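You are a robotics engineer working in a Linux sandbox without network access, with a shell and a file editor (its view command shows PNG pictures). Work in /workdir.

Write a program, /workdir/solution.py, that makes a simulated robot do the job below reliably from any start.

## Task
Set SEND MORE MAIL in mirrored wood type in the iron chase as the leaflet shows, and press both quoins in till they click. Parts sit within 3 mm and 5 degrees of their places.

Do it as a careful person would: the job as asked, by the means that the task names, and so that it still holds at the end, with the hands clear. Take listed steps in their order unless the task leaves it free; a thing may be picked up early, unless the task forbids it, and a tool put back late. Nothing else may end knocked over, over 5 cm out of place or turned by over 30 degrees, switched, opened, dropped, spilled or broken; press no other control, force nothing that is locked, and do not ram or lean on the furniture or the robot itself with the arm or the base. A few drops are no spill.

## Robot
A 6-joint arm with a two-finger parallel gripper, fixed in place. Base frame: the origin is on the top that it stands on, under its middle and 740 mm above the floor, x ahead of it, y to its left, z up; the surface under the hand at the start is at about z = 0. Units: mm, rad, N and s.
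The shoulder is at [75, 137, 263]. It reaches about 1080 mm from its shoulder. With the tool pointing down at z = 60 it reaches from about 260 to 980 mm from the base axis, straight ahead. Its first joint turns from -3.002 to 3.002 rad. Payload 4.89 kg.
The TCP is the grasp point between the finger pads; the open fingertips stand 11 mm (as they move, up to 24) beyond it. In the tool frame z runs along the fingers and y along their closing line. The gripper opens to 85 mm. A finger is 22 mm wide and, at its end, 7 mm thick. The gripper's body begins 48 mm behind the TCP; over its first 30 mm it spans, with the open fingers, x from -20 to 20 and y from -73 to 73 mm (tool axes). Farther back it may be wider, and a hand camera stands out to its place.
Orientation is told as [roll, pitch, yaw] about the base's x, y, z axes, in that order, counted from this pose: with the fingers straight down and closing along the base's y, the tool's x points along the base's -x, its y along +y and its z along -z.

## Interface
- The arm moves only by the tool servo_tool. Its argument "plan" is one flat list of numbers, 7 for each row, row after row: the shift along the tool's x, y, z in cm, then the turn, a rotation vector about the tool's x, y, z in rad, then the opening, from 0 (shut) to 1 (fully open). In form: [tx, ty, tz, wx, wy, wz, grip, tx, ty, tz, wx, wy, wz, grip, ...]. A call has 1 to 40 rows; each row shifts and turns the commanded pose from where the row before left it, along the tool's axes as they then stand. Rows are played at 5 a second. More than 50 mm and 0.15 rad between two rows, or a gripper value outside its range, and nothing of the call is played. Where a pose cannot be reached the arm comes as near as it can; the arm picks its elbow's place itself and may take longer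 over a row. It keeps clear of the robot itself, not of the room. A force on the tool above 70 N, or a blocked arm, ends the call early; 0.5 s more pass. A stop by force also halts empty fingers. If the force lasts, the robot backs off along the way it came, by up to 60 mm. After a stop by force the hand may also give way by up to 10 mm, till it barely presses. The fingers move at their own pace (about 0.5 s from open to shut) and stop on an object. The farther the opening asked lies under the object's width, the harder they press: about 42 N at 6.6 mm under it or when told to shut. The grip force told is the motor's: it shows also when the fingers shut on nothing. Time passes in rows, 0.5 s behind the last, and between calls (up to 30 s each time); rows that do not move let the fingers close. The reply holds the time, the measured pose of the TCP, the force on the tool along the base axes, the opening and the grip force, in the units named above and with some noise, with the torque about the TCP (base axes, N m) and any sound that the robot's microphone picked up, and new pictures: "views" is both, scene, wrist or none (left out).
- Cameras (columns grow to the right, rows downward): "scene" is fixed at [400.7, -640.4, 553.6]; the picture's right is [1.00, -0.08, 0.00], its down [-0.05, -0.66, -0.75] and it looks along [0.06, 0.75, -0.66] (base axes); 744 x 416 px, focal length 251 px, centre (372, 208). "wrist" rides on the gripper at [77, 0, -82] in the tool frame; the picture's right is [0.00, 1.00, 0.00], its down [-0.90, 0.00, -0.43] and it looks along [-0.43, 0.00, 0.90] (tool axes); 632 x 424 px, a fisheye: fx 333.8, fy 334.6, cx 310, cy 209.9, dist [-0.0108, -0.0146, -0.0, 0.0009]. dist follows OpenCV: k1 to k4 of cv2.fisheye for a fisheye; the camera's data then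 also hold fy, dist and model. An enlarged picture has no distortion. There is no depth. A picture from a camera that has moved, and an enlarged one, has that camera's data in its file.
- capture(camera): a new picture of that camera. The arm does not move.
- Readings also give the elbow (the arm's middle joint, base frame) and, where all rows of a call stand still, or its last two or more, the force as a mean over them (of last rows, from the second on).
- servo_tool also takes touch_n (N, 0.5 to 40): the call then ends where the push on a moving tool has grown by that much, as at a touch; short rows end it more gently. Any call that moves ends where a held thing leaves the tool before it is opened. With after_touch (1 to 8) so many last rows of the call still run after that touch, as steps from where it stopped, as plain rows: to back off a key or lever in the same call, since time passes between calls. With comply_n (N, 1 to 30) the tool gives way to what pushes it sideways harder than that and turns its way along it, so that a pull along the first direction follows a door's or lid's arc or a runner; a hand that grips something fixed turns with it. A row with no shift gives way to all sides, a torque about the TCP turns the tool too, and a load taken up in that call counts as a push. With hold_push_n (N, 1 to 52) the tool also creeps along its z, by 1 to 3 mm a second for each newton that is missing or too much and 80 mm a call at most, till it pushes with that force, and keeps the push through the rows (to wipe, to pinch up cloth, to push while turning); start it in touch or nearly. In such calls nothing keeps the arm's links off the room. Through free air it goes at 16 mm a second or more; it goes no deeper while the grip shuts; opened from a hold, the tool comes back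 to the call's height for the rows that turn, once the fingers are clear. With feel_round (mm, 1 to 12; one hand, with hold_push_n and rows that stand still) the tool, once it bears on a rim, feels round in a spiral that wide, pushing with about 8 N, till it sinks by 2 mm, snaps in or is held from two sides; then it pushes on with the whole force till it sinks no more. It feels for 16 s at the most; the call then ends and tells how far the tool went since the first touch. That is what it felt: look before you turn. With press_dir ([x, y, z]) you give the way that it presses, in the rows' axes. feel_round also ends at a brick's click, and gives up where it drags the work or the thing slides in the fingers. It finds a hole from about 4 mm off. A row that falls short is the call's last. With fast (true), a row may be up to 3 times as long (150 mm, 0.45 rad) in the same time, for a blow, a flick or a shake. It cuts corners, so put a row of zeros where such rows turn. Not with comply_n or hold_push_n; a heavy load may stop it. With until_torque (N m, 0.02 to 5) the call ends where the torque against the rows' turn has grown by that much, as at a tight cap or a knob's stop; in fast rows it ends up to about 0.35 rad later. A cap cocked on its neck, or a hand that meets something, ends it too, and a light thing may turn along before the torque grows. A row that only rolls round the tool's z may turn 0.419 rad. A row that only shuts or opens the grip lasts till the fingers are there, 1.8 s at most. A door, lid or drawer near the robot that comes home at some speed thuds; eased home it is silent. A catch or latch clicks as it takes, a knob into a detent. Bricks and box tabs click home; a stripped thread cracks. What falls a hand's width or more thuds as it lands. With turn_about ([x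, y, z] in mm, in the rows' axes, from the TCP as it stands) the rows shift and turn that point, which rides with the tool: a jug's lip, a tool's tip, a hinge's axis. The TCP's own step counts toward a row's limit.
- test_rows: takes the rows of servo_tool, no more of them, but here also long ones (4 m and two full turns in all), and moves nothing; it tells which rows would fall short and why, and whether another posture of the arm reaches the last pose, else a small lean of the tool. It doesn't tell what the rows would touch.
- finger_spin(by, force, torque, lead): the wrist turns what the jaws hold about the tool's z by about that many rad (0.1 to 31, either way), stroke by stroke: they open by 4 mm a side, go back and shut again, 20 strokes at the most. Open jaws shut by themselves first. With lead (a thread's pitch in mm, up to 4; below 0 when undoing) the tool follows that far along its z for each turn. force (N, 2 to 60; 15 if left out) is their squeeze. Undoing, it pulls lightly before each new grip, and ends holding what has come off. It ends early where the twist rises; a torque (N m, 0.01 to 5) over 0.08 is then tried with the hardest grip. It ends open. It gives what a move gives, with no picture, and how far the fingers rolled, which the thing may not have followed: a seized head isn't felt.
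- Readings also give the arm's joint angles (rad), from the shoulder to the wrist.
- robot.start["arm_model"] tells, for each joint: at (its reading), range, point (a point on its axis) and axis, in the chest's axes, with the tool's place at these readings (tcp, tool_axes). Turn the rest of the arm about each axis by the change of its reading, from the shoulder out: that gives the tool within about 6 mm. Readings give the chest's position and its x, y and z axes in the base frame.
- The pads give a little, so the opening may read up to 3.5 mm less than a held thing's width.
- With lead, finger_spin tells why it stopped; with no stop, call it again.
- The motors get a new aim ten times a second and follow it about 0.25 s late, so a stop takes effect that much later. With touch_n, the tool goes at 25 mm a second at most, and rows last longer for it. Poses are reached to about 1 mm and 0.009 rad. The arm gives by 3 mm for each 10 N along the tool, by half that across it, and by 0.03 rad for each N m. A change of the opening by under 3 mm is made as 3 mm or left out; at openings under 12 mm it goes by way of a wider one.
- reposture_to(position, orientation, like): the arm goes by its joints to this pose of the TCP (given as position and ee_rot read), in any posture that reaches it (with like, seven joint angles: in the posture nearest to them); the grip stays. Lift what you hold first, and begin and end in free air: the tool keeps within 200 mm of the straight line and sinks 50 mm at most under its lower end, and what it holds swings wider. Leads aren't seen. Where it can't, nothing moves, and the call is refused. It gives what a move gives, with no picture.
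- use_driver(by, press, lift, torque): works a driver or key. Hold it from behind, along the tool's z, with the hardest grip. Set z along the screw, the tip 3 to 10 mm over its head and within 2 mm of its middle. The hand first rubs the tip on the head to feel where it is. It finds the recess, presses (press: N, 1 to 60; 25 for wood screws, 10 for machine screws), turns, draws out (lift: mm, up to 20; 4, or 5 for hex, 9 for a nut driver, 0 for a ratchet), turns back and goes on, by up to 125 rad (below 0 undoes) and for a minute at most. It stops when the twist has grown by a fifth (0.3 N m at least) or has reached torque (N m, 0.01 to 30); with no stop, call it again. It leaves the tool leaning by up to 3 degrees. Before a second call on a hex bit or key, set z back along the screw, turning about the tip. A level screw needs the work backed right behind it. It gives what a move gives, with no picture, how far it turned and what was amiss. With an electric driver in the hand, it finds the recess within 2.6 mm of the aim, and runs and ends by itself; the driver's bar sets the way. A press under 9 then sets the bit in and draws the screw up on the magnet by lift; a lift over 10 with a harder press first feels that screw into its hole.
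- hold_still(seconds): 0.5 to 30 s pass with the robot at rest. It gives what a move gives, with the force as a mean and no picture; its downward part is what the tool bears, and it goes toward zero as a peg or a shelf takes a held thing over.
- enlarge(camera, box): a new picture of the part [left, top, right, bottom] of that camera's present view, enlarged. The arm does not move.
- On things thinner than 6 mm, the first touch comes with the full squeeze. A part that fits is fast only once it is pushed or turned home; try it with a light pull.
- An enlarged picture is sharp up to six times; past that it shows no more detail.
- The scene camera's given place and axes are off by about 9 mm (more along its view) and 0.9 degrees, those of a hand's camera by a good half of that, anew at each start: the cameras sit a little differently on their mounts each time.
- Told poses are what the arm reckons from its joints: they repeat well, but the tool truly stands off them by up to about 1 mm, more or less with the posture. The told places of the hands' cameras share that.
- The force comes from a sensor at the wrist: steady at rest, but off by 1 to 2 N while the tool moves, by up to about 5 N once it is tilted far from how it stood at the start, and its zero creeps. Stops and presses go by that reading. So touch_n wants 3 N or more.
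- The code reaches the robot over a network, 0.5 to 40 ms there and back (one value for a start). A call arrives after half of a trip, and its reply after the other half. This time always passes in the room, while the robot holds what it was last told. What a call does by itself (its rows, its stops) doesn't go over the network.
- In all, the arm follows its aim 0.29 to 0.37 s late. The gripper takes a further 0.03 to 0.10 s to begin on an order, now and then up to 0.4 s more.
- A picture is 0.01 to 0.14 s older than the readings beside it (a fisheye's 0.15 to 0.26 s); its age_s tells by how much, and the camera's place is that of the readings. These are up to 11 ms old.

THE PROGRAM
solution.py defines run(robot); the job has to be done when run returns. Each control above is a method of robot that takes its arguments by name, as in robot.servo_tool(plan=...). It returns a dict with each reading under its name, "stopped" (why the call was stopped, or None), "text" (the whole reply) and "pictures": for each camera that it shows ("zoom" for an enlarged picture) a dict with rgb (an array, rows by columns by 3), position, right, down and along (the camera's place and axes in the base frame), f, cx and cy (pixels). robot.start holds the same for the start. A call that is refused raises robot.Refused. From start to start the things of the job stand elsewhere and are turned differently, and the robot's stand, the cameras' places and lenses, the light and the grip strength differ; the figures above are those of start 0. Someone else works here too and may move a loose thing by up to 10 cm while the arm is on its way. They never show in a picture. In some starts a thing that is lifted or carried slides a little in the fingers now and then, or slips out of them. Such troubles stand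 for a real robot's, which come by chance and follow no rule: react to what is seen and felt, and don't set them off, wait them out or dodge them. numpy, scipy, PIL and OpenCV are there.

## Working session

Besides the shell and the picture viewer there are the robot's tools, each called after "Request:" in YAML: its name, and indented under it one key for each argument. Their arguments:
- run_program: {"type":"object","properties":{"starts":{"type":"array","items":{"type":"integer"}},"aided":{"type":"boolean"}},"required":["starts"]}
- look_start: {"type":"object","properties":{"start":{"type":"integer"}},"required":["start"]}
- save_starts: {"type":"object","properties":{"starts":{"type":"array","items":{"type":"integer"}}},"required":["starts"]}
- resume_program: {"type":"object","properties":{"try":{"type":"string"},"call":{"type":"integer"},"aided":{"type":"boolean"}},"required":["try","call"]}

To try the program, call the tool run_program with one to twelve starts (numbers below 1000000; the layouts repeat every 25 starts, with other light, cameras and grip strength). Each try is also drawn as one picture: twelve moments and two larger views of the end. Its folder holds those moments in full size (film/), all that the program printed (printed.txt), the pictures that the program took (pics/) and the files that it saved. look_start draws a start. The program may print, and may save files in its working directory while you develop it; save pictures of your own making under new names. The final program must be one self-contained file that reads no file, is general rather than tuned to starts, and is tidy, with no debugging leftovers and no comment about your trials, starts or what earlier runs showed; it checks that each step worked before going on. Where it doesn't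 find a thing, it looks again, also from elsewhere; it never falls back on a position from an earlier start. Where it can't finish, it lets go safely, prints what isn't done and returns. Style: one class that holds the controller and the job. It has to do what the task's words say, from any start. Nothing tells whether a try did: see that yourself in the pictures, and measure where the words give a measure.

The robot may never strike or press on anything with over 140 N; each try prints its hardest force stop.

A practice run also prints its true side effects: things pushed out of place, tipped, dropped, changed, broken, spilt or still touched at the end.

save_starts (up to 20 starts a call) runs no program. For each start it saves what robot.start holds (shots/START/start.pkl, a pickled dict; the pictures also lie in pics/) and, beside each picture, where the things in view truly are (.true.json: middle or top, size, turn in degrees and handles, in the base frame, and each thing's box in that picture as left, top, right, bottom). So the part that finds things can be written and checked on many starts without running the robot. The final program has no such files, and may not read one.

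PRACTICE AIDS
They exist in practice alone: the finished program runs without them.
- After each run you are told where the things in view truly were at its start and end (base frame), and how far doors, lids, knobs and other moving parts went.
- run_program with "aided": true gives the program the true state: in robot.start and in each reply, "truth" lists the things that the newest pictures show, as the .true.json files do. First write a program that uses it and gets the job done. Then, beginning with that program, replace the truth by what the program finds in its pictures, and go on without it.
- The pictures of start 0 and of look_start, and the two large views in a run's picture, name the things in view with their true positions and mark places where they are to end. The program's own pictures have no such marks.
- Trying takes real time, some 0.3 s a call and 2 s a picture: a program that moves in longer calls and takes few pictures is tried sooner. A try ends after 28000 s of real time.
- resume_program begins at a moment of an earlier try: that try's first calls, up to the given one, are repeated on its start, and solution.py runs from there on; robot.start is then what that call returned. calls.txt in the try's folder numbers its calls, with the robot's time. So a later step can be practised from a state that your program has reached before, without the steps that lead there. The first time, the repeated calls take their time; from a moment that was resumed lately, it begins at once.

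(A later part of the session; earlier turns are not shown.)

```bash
        rotation = found.axes @ part.axes.T
        if np.linalg.norm(turn_vector(rotation)) > 0.3:
            return None
        grip = Record(**{**vars(grip), "position": found.centre + rotation @ (grip.position - part.centre),
                         "axes": rotation @ grip.axes, "part_axes": rotation @ grip.part_axes})
        if self.slack(grip.position[None], grip.axes[None])[0] < -2:
            return None
        self.move(grip.position - 27 * grip.axes[:, 2], grip.axes)
        if self.move(grip.position, step=5.0, touch_n=5.0):
            self.move(self.position - 35 * self.axes[:, 2])
            raise RuntimeError(f"the fingers met something on their way to the {part.kind.name}")
        self.set_opening(max(grip.width - 9, 0.0))
        self.rest(2)
        if not -3.5 < self.reading["opening"] - grip.width < 1.5:
            self.set_opening(grip.opening)
            self.move(self.position - HOVER * self.axes[:, 2])
            raise RuntimeError(f"the {part.kind.name} was not gripped properly")
        position, axes = self.measured()
        self.forget(found)
        self.held = in_hand(found, Record(position=position, axes=axes, part_axes=grip.part_axes))
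        self.held.centre[1], self.held.opening = 0.0, self.reading["opening"]
        self.held.axes = grip.axes.T @ grip.part_axes
        self.move(self.position + LIFT * UP, step=15.0)
        self.check_held()
        return grip

    def held_part(self):
        """Where the held part is in the room."""
        position, axes = self.measured()
        return Record(kind=self.held.kind, centre=position + axes @ self.held.centre, axes=axes @ self.held.axes)

    def check_held(self):
        if self.reading["opening"] < self.held.opening - 3:
            raise RuntimeError(f"the {self.held.kind.name} slipped out of the fingers")

    def look_at_held(self):
        """Finds how the held part sits between the fingers now."""
        self.check_held()
        part, (position, axes) = self.held_part(), self.measured()
        view = self.zoom(part.centre + part.kind.corners @ part.axes.T, 12)
        canvas = make_canvas(view, part.centre, 2 * part.kind.radius + 80, FINE_STEP, view.axes @ spin(0.3))
        found = refine(canvas, part, axes.T[[0, 2]], [axes[:, 1]], reach=3.2)
        self.on_held(view, canvas, part, found)

    def on_held(self, *arguments):
        pass

    def release(self, spare):
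        """Opens the fingers by a little. Returns the part, as it was held."""
        part, opening = self.held_part(), self.held.opening + spare
        self.held = None
        self.set_opening(opening)
        self.rest(2)
        return part

    def lay_down(self, position, axes):
        """Lays the held part on the table and draws the hand back."""
        self.travel(position + LIFT * UP, axes)
        self.look_at_held()
        self.move(position + 9 * UP)
        self.touch(-12 * UP)
        self.check_held()
        part = self.release(14)
        self.note(resting(part.kind, levelled(part.axes), part.centre, self.table))
        self.move(self.position - HOVER * self.axes[:, 2], step=15.0)

E
cat > src/60_set.py <<'E'
    # ------------------------------------------------------------------ setting parts in the chase

    def local(self, point):
        return (point - self.chase.centre) @ self.chase.axes

    def hold_at(self, x, y, bottom):
        """Where the hand has to be for the held part to be above a place in the chase."""
        return self.in_chase(x, y, bottom + self.held.kind.half[2]) - self.axes @ self.held.centre

    def lower_into(self, x, y, bottom):
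        """Lowers the held part at a place in the chase. Returns how far above the wanted height it came to rest."""
        self.move(self.hold_at(x, y, TYPE_TOP + 4))
        self.move(self.hold_at(x, y, bottom + 5), step=4.0, touch_n=3.0) or self.touch(-7 * UP)
        self.check_held()
        return self.local(self.held_part().centre)[2] - self.held.kind.half[2] - bottom

    def push(self, start, way, distance, tips, opening=0.0, sideways=False):
        """Pushes in the chase with the fingers' backs, or their sides, from a place for their leading face.

        Returns how far the face had gone when it met resistance, or None.
        """
        lead = PAD_HALF_WIDTH if sideways else opening / 2 + (FINGERTIP if tips > RIM - 5.6 else FINGER)
        along = self.chase.axes @ [*way, 0]
        position = self.in_chase(*start, tips + tip_reach(opening)) - lead * along
        above = position + (TYPE_TOP + 8 - tips) * UP
        choices = np.array([tool_axes(sign * (along if sideways else np.cross(UP, along))) for sign in (1, -1)])
        room = np.minimum(*(self.slack(np.tile(place, (2, 1)), choices, opening) for place in (above, above + distance * along)))
        effort = np.abs(posture(np.tile(above, (2, 1)), choices).angles - posture(self.position, self.axes).angles)[:, 3]
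        self.opening = opening
        self.travel(above, choices[np.argmax(room.clip(max=4) - 0.3 * effort)])
        went = None
        if not self.move(position, step=4.0, touch_n=4.0):
            if self.move(self.position + distance * along, step=2.0, touch_n=4.0):
                went = dot(self.measured()[0] - position, along)
            self.move(self.position - 3 * along)
        self.move(np.r_[self.position[:2], above[2]])
        return went

    def push_up(self, part):
        """Pushes a part in the chase towards its head as far as it goes."""
        kind = part.kind
        x, y, _ = self.local(part.centre)
        rear, distance = y - kind.half[1], setting_way(kind).short + 12
        if kind.name == "reglet":
            return self.push((x, rear - 4), (0, 1), distance, BED + 2, opening=60.0, sideways=True)
        if kind.name in ("side strip", "foot strip"):
            x = max(x, PAD_HALF_WIDTH + 2.5 - INNER[0])
            return self.push((x, max(rear - 2.5, FINGERTIP + 2 - INNER[1])), (0, 1), distance, RIM - 4.5, opening=44.0)
        return self.push((x, rear - (7.5 if kind.face else 2)), (0, 1), distance, RIM - 5)

    def set_in_line(self, slot):
        """Stands the held part short of its slot, against its neighbour, and pushes it home."""
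        way = setting_way(slot.kind)
        for aside in (5, 9, 13):
            if self.lower_into(slot.centre[0] - aside, slot.centre[1] - way.short, BED) < 2.5:
                break
        else:
            raise RuntimeError(f"the {slot.kind.name} does not go down to the bed")
        self.move(self.position + 1.0 * UP)
        self.touch((aside + 8) * self.chase.axes[:, 0])
        return self.leave(5)

    def set_strip(self, slot):
        """Lowers the held strip into its gap as far as the fingers can go, and lets it down."""
        way = setting_way(slot.kind)
        middle = slot.centre[0] - (1.0 if slot.kind.name == "side strip" else 0.0)
        depth = RIM + 0.7 - way.tips[2] - slot.kind.half[2]
        for aside in (0, -0.8, 0.8, -1.6, 1.6, -2.5, 2.5, -3.5, 3.5):
            self.move(self.hold_at(middle + aside, slot.centre[1] - way.short, TYPE_TOP + 12))
            self.move(self.hold_at(middle + aside, slot.centre[1] - way.short, TYPE_TOP + 2))
            self.move(self.hold_at(middle + aside, slot.centre[1] - way.short, depth), step=2.0, touch_n=3.0)
            self.check_held()
            if self.local(self.held_part().centre)[2] - slot.kind.half[2] < depth + 4:
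                return self.leave(4)
        raise RuntimeError(f"the {slot.kind.name} does not go into its gap")

    def set_quoin(self, slot):
        self.lower_into(*slot.centre[:2], BED)
        return self.leave(6)

    def leave(self, spare):
        """Lets go of the part in the chase and lifts the fingers clear. Returns the part."""
        self.check_held()
        part = self.release(spare)
        self.move(np.r_[self.position[:2], self.table + TYPE_TOP + 10 + tip_reach(0)], step=10.0)
        return resting(part.kind, levelled(part.axes), part.centre, self.table + BED)

    def inspect(self, slot):
        """Looks at a slot from above. Returns the part that is there, or None."""
        expected = Record(kind=slot.kind, centre=self.in_chase(*slot.centre), axes=self.chase.axes)
        distance = 120 + 1.2 * slot.kind.radius
        position = expected.centre + (distance - 82) * UP - 55 * self.axes[:, 0]
        if self.slack(position[None], self.axes[None])[0] > 5:
            self.travel(position, self.axes)
        else:
            self.travel(*self.vantages(expected.centre, distance + 30)[0])
        view = self.zoom(expected.centre + slot.kind.corners @ expected.axes.T, 20)
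        canvas = make_canvas(view, expected.centre + 8 * UP, 2 * slot.kind.radius + 60, FINE_STEP, spin(yaw_of(self.chase.axes) + 0.3))
        found = refine_lying(canvas, expected, reach=3.2, tops_only=True)
        self.on_inspect(view, canvas, expected, found)
        return found if found.quality > 0.45 else None

    def on_inspect(self, *arguments):
        pass

    def set_part(self, slot, grip):
        """Sets the held part in its slot."""
        self.travel(grip.end[0] + 10 * UP, grip.end[1])
        self.look_at_held()
        name = slot.kind.name
        part = (self.set_quoin if name == "quoin" else self.set_strip if "strip" in name else self.set_in_line)(slot)
        self.forme[slot.number] = part
        if name != "quoin":
            self.push_up(part)
        self.forme[slot.number] = self.inspect(slot) or part

    def fill(self, slot):
        """Fetches a part for a slot, turns it upright if need be, and sets it."""
        for _ in range(10):
            parts = [part for part in self.loose if part.kind is slot.kind]
            if not parts:
                self.search(self.chase.centre, lambda: any(part.kind is slot.kind for part in self.loose), all_rests)
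                continue
            part = parts[-1]
            grip = self.choose_grip(part, slot)
            if grip is None:
                raise RuntimeError(f"the {slot.kind.name} cannot be reached")
            grip = self.pick(part, grip)
            if grip is None:
                continue
            if grip.landing is not None:
                self.lay_down(*grip.landing)
            else:
                return self.set_part(slot, grip)
        raise RuntimeError(f"the {slot.kind.name} could not be set")

E
python3 - <<'E'
s=open('src/25_parts.py').read()
s=s.replace('''def boxes_of(part):''','''def levelled(axes):
    """The nearest axes of which one stands upright."""
    up = axes[:, np.abs(axes[2]).argmax()]
    up = up * np.sign(up[2])
    return turn(unit(np.cross(up, UP)), np.arccos(min(up[2], 1.0))) @ axes


def in_hand(part, grip):
    """A part's pose in the frame of the tool that grips it."""
    return Record(kind=part.kind, centre=(part.centre - grip.position) @ grip.axes, axes=grip.axes.T @ grip.part_axes)


def setting_way(kind):
    """How a part is held to be set: the axis that the fingers close along, its width there, the place of
    the fingertips in its frame, and how far short of its slot it is let down."""
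    half = kind.half
    clear_of_neighbour = min(0.0, half[0] - PAD_HALF_WIDTH - 2)
    closing, tips, short = {"reglet": (1, (0, 0, 4), 18), "spacer": (1, (clear_of_neighbour, 0, 4), 17),
                            "side strip": (0, (0, -12, 10.5), 24), "foot strip": (1, (0, 0, 10.5), 9),
                            "quoin": (1, (0, 0, 17), 0)}.get(kind.name, (1, (clear_of_neighbour, 0, 11.5), 11))
    width = QUOIN_KEY[1] if kind.name == "quoin" else 2 * half[closing]
    return Record(closing=closing, width=width, tips=np.array(tips, float) - half[2] * UP, short=short)


def boxes_of(part):''')
open('src/25_parts.py','w').write(s)
s=open('src/00_head.py').read()
s=s.replace("PAD_HALF_WIDTH = 11.0\n","PAD_HALF_WIDTH, FINGERTIP, FINGER = 11.0, 6.5, 11.7     # a finger is thicker above its tip\nTIP_CLEARANCE, HOVER, LIFT = 1.8, 55.0, 36.0\n")
open('src/00_head.py','w').write(s)
s=open('src/05_kit.py').read()
s=s.replace("LINES = ","TYPE_TOP = BED + TYPE_BODY + TYPE_FACE\nLINES = ")
open('src/05_kit.py','w').write(s)
s=open('src/40_survey.py').read().replace("BED + TYPE_BODY + TYPE_FACE","TYPE_TOP")
open('src/40_survey.py','w').write(s)
E
cat > tails/dev.py <<'E'


import pickle, time as _time, traceback
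np.set_printoptions(suppress=True, precision=1, linewidth=200)
PAL = dict(table=(90, 120, 90), grey=(160, 160, 160), wood=(40, 140, 230), dark=(40, 20, 60), pale=(170, 230, 250), red=(30, 30, 200), brass=(0, 255, 255), ink=(40, 20, 60))
def slim(v): return {**vars(v), 'rgb': v.rgb.astype(np.uint8), 'free': np.packbits(v.free), 'shape': v.free.shape}
class Spy:
    def __init__(s, r): s.r = r; s.start = r.start; s.Refused = r.Refused; s.n = 0; s.log = open('log.txt', 'w')
    def __getattr__(s, n):
        def f(**k):
            d = getattr(s.r, n)(**k); s.n += 1
            if 'position' in d and n not in ('capture', 'enlarge'):
                extra = [l[:110] for l in d['text'].split('\n') if l.split(':')[0] not in ('time', 'position', 'ee_rot', 'ft_force', 'mean force', 'torque', 'opening', 'gripper_force', 'joint angles', 'elbow', 'chest position', 'chest axes', "joints allow a turn about the tool's z of", 'stops so far')]
                j = s.job; p = np.array(d['position']); loc = j.local(p) if j.chase is not None else p
                print(f"   #{s.n} t{d['time']:.0f} rows{len(k.get('plan', []))//7} {'T' if 'touch_n' in k else ''}", loc, 'F', d['ft_force'], 'op', d['opening'], d['gripper_force'], extra or '', file=s.log, flush=True)
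            else: print(f"   #{s.n} {n}", file=s.log, flush=True)
            return d
        return f
class Dev(Compositor):
    def say(s, *a): print(f'[{s.robot.n}]', *a, file=s.robot.log, flush=True)
    def desc(s, p): return f"{p.kind.name} at {s.local(p.centre)} up {p.axes[2].round(1)} yaw {np.degrees(yaw_of(s.chase.axes.T @ p.axes)):.1f} q {getattr(p, 'quality', 0):.2f}"
    def dump(s, tag, view, **k): pickle.dump(dict(view=slim(view), chase=s.chase, pose=s.measured(), **k), open(f'd{s.robot.n:04d}_{tag}.pkl', 'wb'))
    def note(s, p): s.say('note', s.desc(p)); super().note(p)
    def fill(s, slot): s.say('FILL', slot.number, slot.kind.name); s.state(f's{slot.number:02d}'); super().fill(slot)
    def state(s, tag): pickle.dump({**{k: v for k, v in vars(s).items() if k not in ('robot', 'reading', 'lens')}, 'call': s.robot.n}, open(f'state_{tag}.pkl', 'wb'))
    def choose_grip(s, part, slot):
        t = _time.time(); g = super().choose_grip(part, slot)
        s.say('grip', s.desc(part), None if g is None else (np.degrees(posture(g.position, g.axes).angles), getattr(g, 'end_pitch', None), g.opening, None if g.landing is None else s.local(g.landing[0])), f'{_time.time() - t:.1f}s'); return g
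    def on_held(s, view, canvas, part, found):
        a = s.measured()[1]; s.say('held', part.kind.name, 'shift', (found.centre - part.centre) @ a, 'pitch', np.degrees(turn_vector(found.axes @ part.axes.T) @ a[:, 1]).round(1), 'q', round(found.quality, 2)); s.dump('held', view, part=part)
    def on_inspect(s, view, canvas, part, found):
        s.say('INSPECT', part.kind.name, 'off', (found.centre - part.centre) @ s.chase.axes, 'yaw', np.degrees(turn_vector(found.axes @ part.axes.T)[2]).round(1), 'q', round(found.quality, 2)); s.dump('insp', view, part=part)
    def push(s, *a, **k):
        r = super().push(*a, **k); s.say('push', np.array(a[0]), a[1:], 'went', r); return r
def start(robot):
    spy = Spy(robot); j = Dev(spy); spy.job = j; return j
E
cat > tails/survey.py <<'E'
def run(robot):
    j = start(robot); t = _time.time()
    try: j.survey()
    finally: j.state('survey')
    print('missing', [k.name for k in j.missing()], len(j.loose), 'mount', j.mount[:3], j.mount[3:] * 1000, 'yaw', np.degrees(yaw_of(j.chase.axes)).round(2), round(_time.time() - t))
E
cat > build.sh <<'E'
#!/bin/bash
cat src/[0-9]*.py > main.py; cat main.py ${1:+tails/dev.py} $1 > solution.py
E
./build.sh tails/survey.py; python3 -c "
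import solution as s
for x in s.SLOTS: print(x.kind.name,x.centre,end='; ')
print([s.flips_needed(s.KINDS['reglet'],u) for u in s.np.eye(3)])"
```

```text
S [53. 69. 16.]; E [27.5 69.  16. ]; N [-0.5 69.  16. ]; D [-32.  69.  16.]; reglet [ 9.5 43.8 14. ]; M [49.  18.5 16. ]; O [17.  18.5 16. ]; R [-10.5  18.5  16. ]; E [-35.5  18.5  16. ]; reglet [ 9.5 -6.8 14. ]; M [ 49. -32.  16.]; A [ 16.5 -32.   16. ]; I [ -5. -32.  16.]; L [-22.5 -32.   16. ]; spacer [-40.5 -32.   14. ]; side strip [-56.   18.5  14. ]; foot strip [  0.  -61.5  14. ]; quoin [ 33.2 -80.   13. ]; quoin [-33.2 -80.   13. ]; [1, 2, 0]
```

Request:
run_program:
  starts: [0,10]

```text
start 0: the program ran to its end; ended at 95 s after 72 calls; force stops 0; side effects: none; picture: runs/015_start0/film.png
truly, at the start (base frame, mm): side furniture strip middle [917.0, -63.0, 8.0], turned 36.0 degrees; letter s block middle [747.0, -319.0, 12.0], turned -57.0 degrees; letter e block middle [719.0, -251.0, 12.0], turned -12.0 degrees; letter n block middle [663.0, -217.0, 12.0], turned 105.0 degrees; letter d block middle [506.0, -429.0, 12.0], turned -88.0 degrees; thin reglet strip middle [961.0, 187.0, 4.0], turned -137.0 degrees; letter m block middle [616.0, -515.0, 12.0], turned 96.0 degrees; letter o block middle [903.0, -315.0, 12.0], turned 99.0 degrees; letter r block middle [533.0, -157.0, 12.0], turned -2.0 degrees; letter e block middle [896.0, -187.0, 12.0], turned -109.0 degrees; thin reglet strip middle [1081.0, -171.0, 4.0], turned 13.0 degrees; letter m block middle [583.0, -370.0, 12.0], turned 27.0 degrees; letter a block middle [381.0, -135.0, 12.0], turned 86.0 degrees; letter i block middle [611.0, -259.0, 12.0], turned 25.0 degrees; letter l block middle [819.0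, -283.0, 12.0], turned 33.0 degrees; blank spacer middle [826.0, 119.0, 8.0], turned 146.0 degrees
truly, at the end (base frame, mm): side furniture strip middle [917.0, -63.0, 8.0], turned 36.0 degrees; letter s block middle [747.0, -319.0, 12.0], turned -57.0 degrees; letter e block middle [719.0, -251.0, 12.0], turned -12.0 degrees; letter n block middle [663.0, -217.0, 12.0], turned 105.0 degrees; letter d block middle [506.0, -429.0, 12.0], turned -88.0 degrees; thin reglet strip middle [961.0, 187.0, 4.0], turned -137.0 degrees; letter m block middle [616.0, -515.0, 12.0], turned 96.0 degrees; letter o block middle [903.0, -315.0, 12.0], turned 99.0 degrees; letter r block middle [533.0, -157.0, 12.0], turned -2.0 degrees; letter e block middle [896.0, -187.0, 12.0], turned -109.0 degrees; thin reglet strip middle [1081.0, -171.0, 4.0], turned 13.0 degrees; letter m block middle [583.0, -370.0, 12.0], turned 27.0 degrees; letter a block middle [381.0, -135.0, 12.0], turned 86.0 degrees; letter i block middle [611.0, -259.0, 12.0], turned 25.0 degrees; letter l block middle [819.0, -283.0, 12.0], turned 33.0 degrees; blank spacer middle [826.0, 119.0, 8.0], turned 146.0 degrees
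missing [] 19 mount [-3.5 -4.5  3.5] [3.1 9.5 2.8] yaw 45.01 116

start 10: the program ran to its end; ended at 104 s after 74 calls; force stops 0; side effects: none; picture: runs/015_start10/film.png
truly, at the start (base frame, mm): side furniture strip middle [953.0, -19.0, 8.0], turned -37.0 degrees; letter s block middle [202.0, -112.0, 12.0], turned 47.0 degrees; letter e block middle [439.0, -112.0, 12.0], turned -81.0 degrees; letter n block middle [624.0, -174.0, 12.0], turned -135.0 degrees; letter d block middle [700.0, 137.0, 12.0], turned 42.0 degrees; thin reglet strip middle [831.0, -176.0, 4.0], turned -46.0 degrees; letter m block middle [468.0, -220.0, 12.0], turned 121.0 degrees; letter o block middle [558.0, -382.0, 12.0], turned 109.0 degrees; letter r block middle [360.0, -183.0, 12.0], turned 37.0 degrees; letter e block middle [517.0, -317.0, 12.0], turned 54.0 degrees; thin reglet strip middle [835.0, 300.0, 4.0], turned -65.0 degrees; letter m block middle [375.0, -387.0, 12.0], turned 99.0 degrees; letter a block middle [809.0, -307.0, 12.0], turned -64.0 degrees; letter i block middle [570.0, -217.0, 12.0], turned -114.0 degrees; letter l block middle [465.0, -448.0, 12.0], turned 69.0 degrees; blank spacer middle [794.0, 84.0, 8.0], turned -144.0 degrees
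truly, at the end (base frame, mm): side furniture strip middle [953.0, -19.0, 8.0], turned -37.0 degrees; letter s block middle [202.0, -112.0, 12.0], turned 47.0 degrees; letter e block middle [439.0, -112.0, 12.0], turned -81.0 degrees; letter n block middle [624.0, -174.0, 12.0], turned -135.0 degrees; letter d block middle [700.0, 137.0, 12.0], turned 42.0 degrees; thin reglet strip middle [831.0, -176.0, 4.0], turned -46.0 degrees; letter m block middle [468.0, -220.0, 12.0], turned 121.0 degrees; letter o block middle [558.0, -382.0, 12.0], turned 109.0 degrees; letter r block middle [360.0, -183.0, 12.0], turned 37.0 degrees; letter e block middle [517.0, -317.0, 12.0], turned 54.0 degrees; thin reglet strip middle [835.0, 300.0, 4.0], turned -65.0 degrees; letter m block middle [375.0, -387.0, 12.0], turned 99.0 degrees; letter a block middle [809.0, -307.0, 12.0], turned -64.0 degrees; letter i block middle [570.0, -217.0, 12.0], turned -114.0 degrees; letter l block middle [465.0, -448.0, 12.0], turned 69.0 degrees; blank spacer middle [794.0, 84.0, 8.0], turned -144.0 degrees
missing [] 19 mount [ 3.2  1.5 -1.5] [3.3 1.5 3. ] yaw 44.96 121
```

```bash
cd /workdir; ls; wc -l src/*.py tails/*.py
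```

```text
build.sh
data
dd.py
dv.py
fit0.py
he0.npy
lib0.py
lib1.py
main.py
mont.py
pics
q.py
runs
shots
solution.py
src
start0
t1.py
t2.py
t3.py
t4.py
t5.py
t6.py
tails
v
   40 src/00_head.py
   31 src/05_kit.py
  152 src/10_math.py
  210 src/20_vision_math.py
  263 src/25_parts.py
  147 src/30_class.py
  291 src/40_survey.py
  185 src/50_handle.py
  136 src/60_set.py
    0 src/99_tail.py
   45 tails/collect.py
   36 tails/dev.py
    5 tails/survey.py
 1541 total
```

```bash
cd /workdir; cat src/00_head.py src/05_kit.py src/10_math.py
```

```text
"""Set SEND MORE MAIL in the iron chase as the leaflet shows, and lock it with both quoins.

Lengths are in mm, angles in rad. The chase's frame has its origin on the table under the middle of
the chase, x along the lines of type and y towards the leaflet. A part's own axes are those it has
in the finished forme.
"""
from collections import Counter
from itertools import product
from types import SimpleNamespace as Record

import cv2
import numpy as np
from scipy.ndimage import gaussian_filter, map_coordinates, maximum_filter
from scipy.optimize import least_squares
from scipy.spatial.transform import Rotation

PI = np.pi
UP = np.array([0.0, 0.0, 1.0])
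TOOL_DOWN = np.diag([-1.0, 1.0, -1.0])
FULL_OPENING = 85.0
PAD_HALF_WIDTH, FINGERTIP, FINGER = 11.0, 6.5, 11.7     # a finger is thicker above its tip
TIP_CLEARANCE, HOVER, LIFT = 1.8, 55.0, 36.0
CAMERA_PLACE = np.array([77.0, 0.0, -82.0])
CAMERA_TILT = 0.445
SURVEY_HEIGHT = 400.0
FINE_STEP = 0.35

# The arm: where its first two axes cross, its links, and the offsets of its wrist.
SHOULDER = np.array([60.0, 0.0, 263.0])
UPPER_ARM, FOREARM = 425.0, 392.0
WRIST_ASIDE, WRIST_LINK, TOOL_LENGTH = 134.0, 100.0, 242.0

# The chase: half sizes of its opening, frame and bed plate, and the heights of its bed and rim.
INNER, OUTER, PLATE = np.array([66.5, 90.0]), np.array([80.2, 103.6]), np.array([92.5, 112.0])
BED, RIM = 6.0, 22.0

# The leaflet leans back on its stand, back to back with the stand of another kit.
STAND_HALF_WIDTH, STAND_HEIGHT, STAND_LEAN, STAND_DEPTH = 210.0, 261.0, 151.0, 225.0
REAR_STAND_FOOT = 560.0

# Tints of the materials against the table's: log of red/green, of green/blue, and of green.
TINTS = {"table": [(0.0, 0.0, -0.2), (0.05, 0.08, -0.7)], "grey": [(0.03, -0.10, -0.4)],
         "wood": [(0.31, 0.43, -0.5), (0.26, 0.31, -0.7)], "dark": [(0.22, -0.02, -1.1), (0.12, -0.06, -0.7)],
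         "pale": [(0.18, 0.20, 0.05)], "red": [(0.50, 0.23, -0.7)], "brass": [(0.28, 0.68, -0.4)]}

# The letters' widths, and the outlines of their mirrored faces as x, y pairs in half millimetres.
LETTERS = {
    "S": (27, "-7 -39 -15 -35 -21 -28 -24 -19 -24 -8 -21 0 -16 6 -8 10 1 13 4 17 2 21 -3 21 -7 18 -7 13 -23 13 "
              "-23 20 -20 28 -14 35 -7 38 0 39 6 38 13 35 20 28 23 20 23 9 20 1 15 -5 8 -9 -3 -13 -6 -16 -4 -20 "
              "1 -21 6 -19 8 -12 24 -12 24 -19 21 -28 14 -35 6 -39"),
    "E": (24, "-21 -39 -21 -20 4 -20 4 -9 -17 -9 -17 10 4 10 4 20 -21 20 -21 39 21 39 21 -39"),
    "N": (32, "-29 -39 -29 39 -11 39 -11 6 11 39 29 39 29 -39 11 -39 11 -6 -11 -39"),
    "D": (31, "-14 -35 -24 -22 -28 0 -24 22 -14 35 2 39 28 39 28 -39 2 -39, 8 -19 8 19 -3 17 -7 12 -8 0 -7 -12 -3 -17"),
    "M": (35, "-32 -39 -32 39 -8 39 0 -1 8 39 32 39 32 -39 15 -39 15 -2 6 -39 -6 -39 -15 -2 -15 -39"),
    "O": (29, "0 -39 -10 -36 -18 -29 -24 -17 -26 0 -24 17 -18 29 -10 36 0 39 10 36 18 29 24 17 26 0 24 -17 18 -29 "
              "10 -36, 0 -20 6 -17 9 -7 9 7 6 17 0 20 -6 17 -9 7 -9 -7 -6 -17"),
    "R": (26, "-23 -39 -13 -7 -20 1 -23 10 -23 21 -18 32 -8 39 23 39 23 -39 6 -39 6 -11 3 -11 -6 -39, "
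              "-4 8 6 7 6 21 -2 21 -6 15"),
    "A": (30, "27 -39 11 -39 8 -28 -8 -28 -11 -39 -27 -39 -9 39 9 39, 5 -10 0 14 -5 -10"),
    "I": (13, "-10 -39 -10 39 10 39 10 -39"),
    "L": (22, "-19 -39 -19 -18 3 -18 3 39 19 39 19 -39")}

# The other parts' sizes and materials. A quoin is a steel block with a brass key on top.
BLANKS = {"spacer": ((14, 42, 16), "pale"), "reglet": ((114, 8.5, 16), "pale"),
          "side strip": ((17, 143, 16), "red"), "foot strip": ((131, 17, 16), "dark")}
QUOIN_BODY, QUOIN_KEY = (36, 18, 14), (24, 12, 8)
TYPE_LENGTH, TYPE_BODY, TYPE_FACE = 42.0, 20.0, 3.0
TYPE_TOP = BED + TYPE_BODY + TYPE_FACE
LINES = (("S", "E", "N", "D"), ("M", "O", "R", "E"), ("M", "A", "I", "L", "spacer"))



def unit(v):
    return v / np.maximum(np.linalg.norm(v, axis=-1, keepdims=True), 1e-9)


def dot(a, b):
    return np.sum(a * b, axis=-1)


def wrap(angle):
    return (angle + PI) % (2 * PI) - PI


def heading(angle):
    return np.stack([np.cos(angle), np.sin(angle), np.zeros_like(angle, float)], axis=-1)


def turn(axis, angle):
    """Rotation matrices about a unit axis."""
    vector = np.asarray(axis, float) * np.asarray(angle, float)[..., None]
    return Rotation.from_rotvec(vector.reshape(-1, 3)).as_matrix().reshape(vector.shape + (3,))


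def turn_vector(matrix):
    return Rotation.from_matrix(matrix).as_rotvec()


def spin(angle):
    return turn(UP, angle)


def yaw_of(axes):
    return np.arctan2(axes[1, 0], axes[0, 0])


def tool_axes(camera_side, pitch=0.0):
    """The hand pointing down, its camera to the given side; a pitch tips the fingers that way."""
    yaw = np.arctan2(-camera_side[1], -camera_side[0])
    return spin(yaw) @ TOOL_DOWN @ turn([0, 1, 0], pitch)


def tip_reach(opening):
    """How far the fingertips stand beyond the TCP."""
    return float(np.interp(opening, [0, 17, 30, 44, 60, 85], [24.1, 24.2, 23.6, 22.1, 19.2, 10.8]))


def corners(half):
    return np.array(list(product((-1, 1), repeat=3))) * half


def box_distance(points, centre, axes, half):
    """Signed distance from points to a box."""
    excess = np.abs((points - centre) @ axes) - half
    return np.linalg.norm(np.maximum(excess, 0), axis=-1) + np.minimum(excess.max(axis=-1), 0)


def stand_distance(points, stand):
    """Signed distance from points to a leaflet's stand, a wedge with its foot edge along x."""
    x, y, z = np.moveaxis((points - stand.centre) @ stand.axes, -1, 0)
    length = np.hypot(STAND_LEAN, STAND_HEIGHT)
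    off, up = (z * STAND_LEAN - y * STAND_HEIGHT) / length, (y * STAND_LEAN + z * STAND_HEIGHT) / length
    profile = np.where((up > length) & (y < STAND_LEAN), np.hypot(y - STAND_LEAN, z - STAND_HEIGHT),
                       np.maximum(np.maximum(off, z - STAND_HEIGHT), y - STAND_DEPTH))
    beside = np.abs(x) - STAND_HALF_WIDTH
    return np.hypot(np.maximum(profile, 0), np.maximum(beside, 0)) + np.minimum(np.maximum(profile, beside), 0)


def posture(position, axes):
    """The arm's angles and joint places for tool poses, given singly or as arrays."""
    fingers = axes[..., 2]
    wrist = position - TOOL_LENGTH * fingers
    offset = wrist - SHOULDER
    radius = np.maximum(np.hypot(offset[..., 0], offset[..., 1]), WRIST_ASIDE)
    base = np.arctan2(offset[..., 1], offset[..., 0]) - np.arcsin(WRIST_ASIDE / radius)
    ahead, aside = heading(base), heading(base + PI / 2)
    link = unit(np.cross(fingers, aside))
    across = np.cross(link, fingers)
    out, height = dot(offset - WRIST_LINK * link, ahead), (offset - WRIST_LINK * link)[..., 2]
    span = np.maximum(np.hypot(out, height), 1.0)
    rise = np.arctan2(height, out) + np.arccos(
        np.clip((UPPER_ARM ** 2 + span ** 2 - FOREARM ** 2) / (2 * UPPER_ARM * span), -1, 1))
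    elbow = SHOULDER + UPPER_ARM * (np.cos(rise)[..., None] * ahead + np.sin(rise)[..., None] * UP)
    angles = np.stack([base, np.arctan2(link[..., 2], dot(link, ahead)), np.arcsin(dot(fingers, aside)),
                       np.arctan2(dot(np.cross(across, axes[..., 1]), fingers), dot(across, axes[..., 1]))], -1)
    works = ((span < UPPER_ARM + FOREARM - 6) & (span > 190) & (out > 120)
             & (np.abs(angles) < [2.85, 1.45, 1.25, 2.97]).all(axis=-1))
    return Record(angles=angles, works=works, span=span, elbow=elbow, wrist=wrist, link=link, aside=aside)


def axes_at(angles):
    """The tool's axes for the angles that posture() gives: base, outward lean, side lean, roll."""
    return (spin(angles[..., 0]) @ turn([0, -1, 0], angles[..., 1]) @ turn([1, 0, 0], angles[..., 2])
            @ TOOL_DOWN @ spin(angles[..., 3]))


def hand_balls(opening):
    """Balls (x, y, z, radius) in the tool frame that cover the fingers, and the rest of the hand."""
    tip, gap = tip_reach(opening), opening / 2
    fingers, body = [], [(0, 0, -60, 30), (0, 0, -95, 42), (-25, 0, -95, 30), (83, 0, -93, 24), (55, 0, -100, 18)]
    for side in (-1, 1):
        fingers += [(x, side * (gap + 3.3), tip - 3.3, 3.6) for x in (-8.2, -4, 0, 4, 8.2)]
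        fingers += [(x, side * (gap + 6.5), tip - back, 7) for x in (-4.5, 4.5) for back in (12, 20, 30)]
        body += [(0, side * (gap + 16), tip - 48, 14), (0, side * (gap / 2 + 35), -52, 20),
                 (0, side * (gap / 2 + 30), -72, 22)]
    return np.array(fingers, float), np.array(body, float)


def arm_balls(position, axes):
    """Centres and radii of balls that cover the arm's links for an array of tool poses."""
    arm = posture(position, axes)
    fingers, aside = axes[..., 2], arm.aside
    knuckle = arm.wrist - WRIST_LINK * arm.link
    links = [(SHOULDER + 138 * aside, arm.elbow + 138 * aside, 52, 14),
             (arm.elbow + 138 * aside, arm.elbow - 10 * aside, 60, 5),
             (arm.elbow + 7 * aside, knuckle - 127 * aside, 44, 13),
             (knuckle - 150 * aside, knuckle, 43, 6),
             (knuckle - 25 * arm.link, arm.wrist, 43, 5),
             (arm.wrist - 25 * fingers, position - 125 * fingers, 44, 6)]
    centres = [a + (b - a) * t for a, b, _, count in links for t in np.linspace(0, 1, count)]
    radii = [radius for _, _, radius, count in links for _ in range(count)]
    return np.stack(centres, axis=-2), np.array(radii, float), arm.works


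def stack(poses):
    return np.array([pose[0] for pose in poses]), np.array([pose[1] for pose in poses])


def line(start, end, step=40.0):
    """Poses on the straight line between two (position, axes) pairs, the first left out."""
    vector = turn_vector(end[1] @ start[1].T)
    angle = np.linalg.norm(vector)
    count = int(max(1, np.ceil(np.linalg.norm(end[0] - start[0]) / step), np.ceil(angle / 0.12)))
    t = np.arange(1, count + 1) / count
    return start[0] + t[:, None] * (end[0] - start[0]), turn(unit(vector), t * angle) @ start[1]


def sweep(start, end):
    """Like line(), but turning the wrist's joints evenly, the long way round if need be."""
    first, last = posture(*start).angles, posture(*end).angles
    change = np.abs(last - first)
    angle = change[1] + change[2] + abs((last - first) @ [1, 0, 0, -1]) + 0.5 * change[0]
    count = int(max(1, np.ceil(np.linalg.norm(end[0] - start[0]) / 40), np.ceil(angle / 0.13)))
    t = np.arange(1, count + 1)[:, None] / count
    return start[0] + t * (end[0] - start[0]), axes_at(first + t * (last - first))


def halfway(positions, axes):
    """The poses in the middle between neighbouring ones."""
    turns = turn_vector(axes[1:] @ axes[:-1].transpose(0, 2, 1))
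    return (positions[1:] + positions[:-1]) / 2, Rotation.from_rotvec(turns / 2).as_matrix() @ axes[:-1]
```

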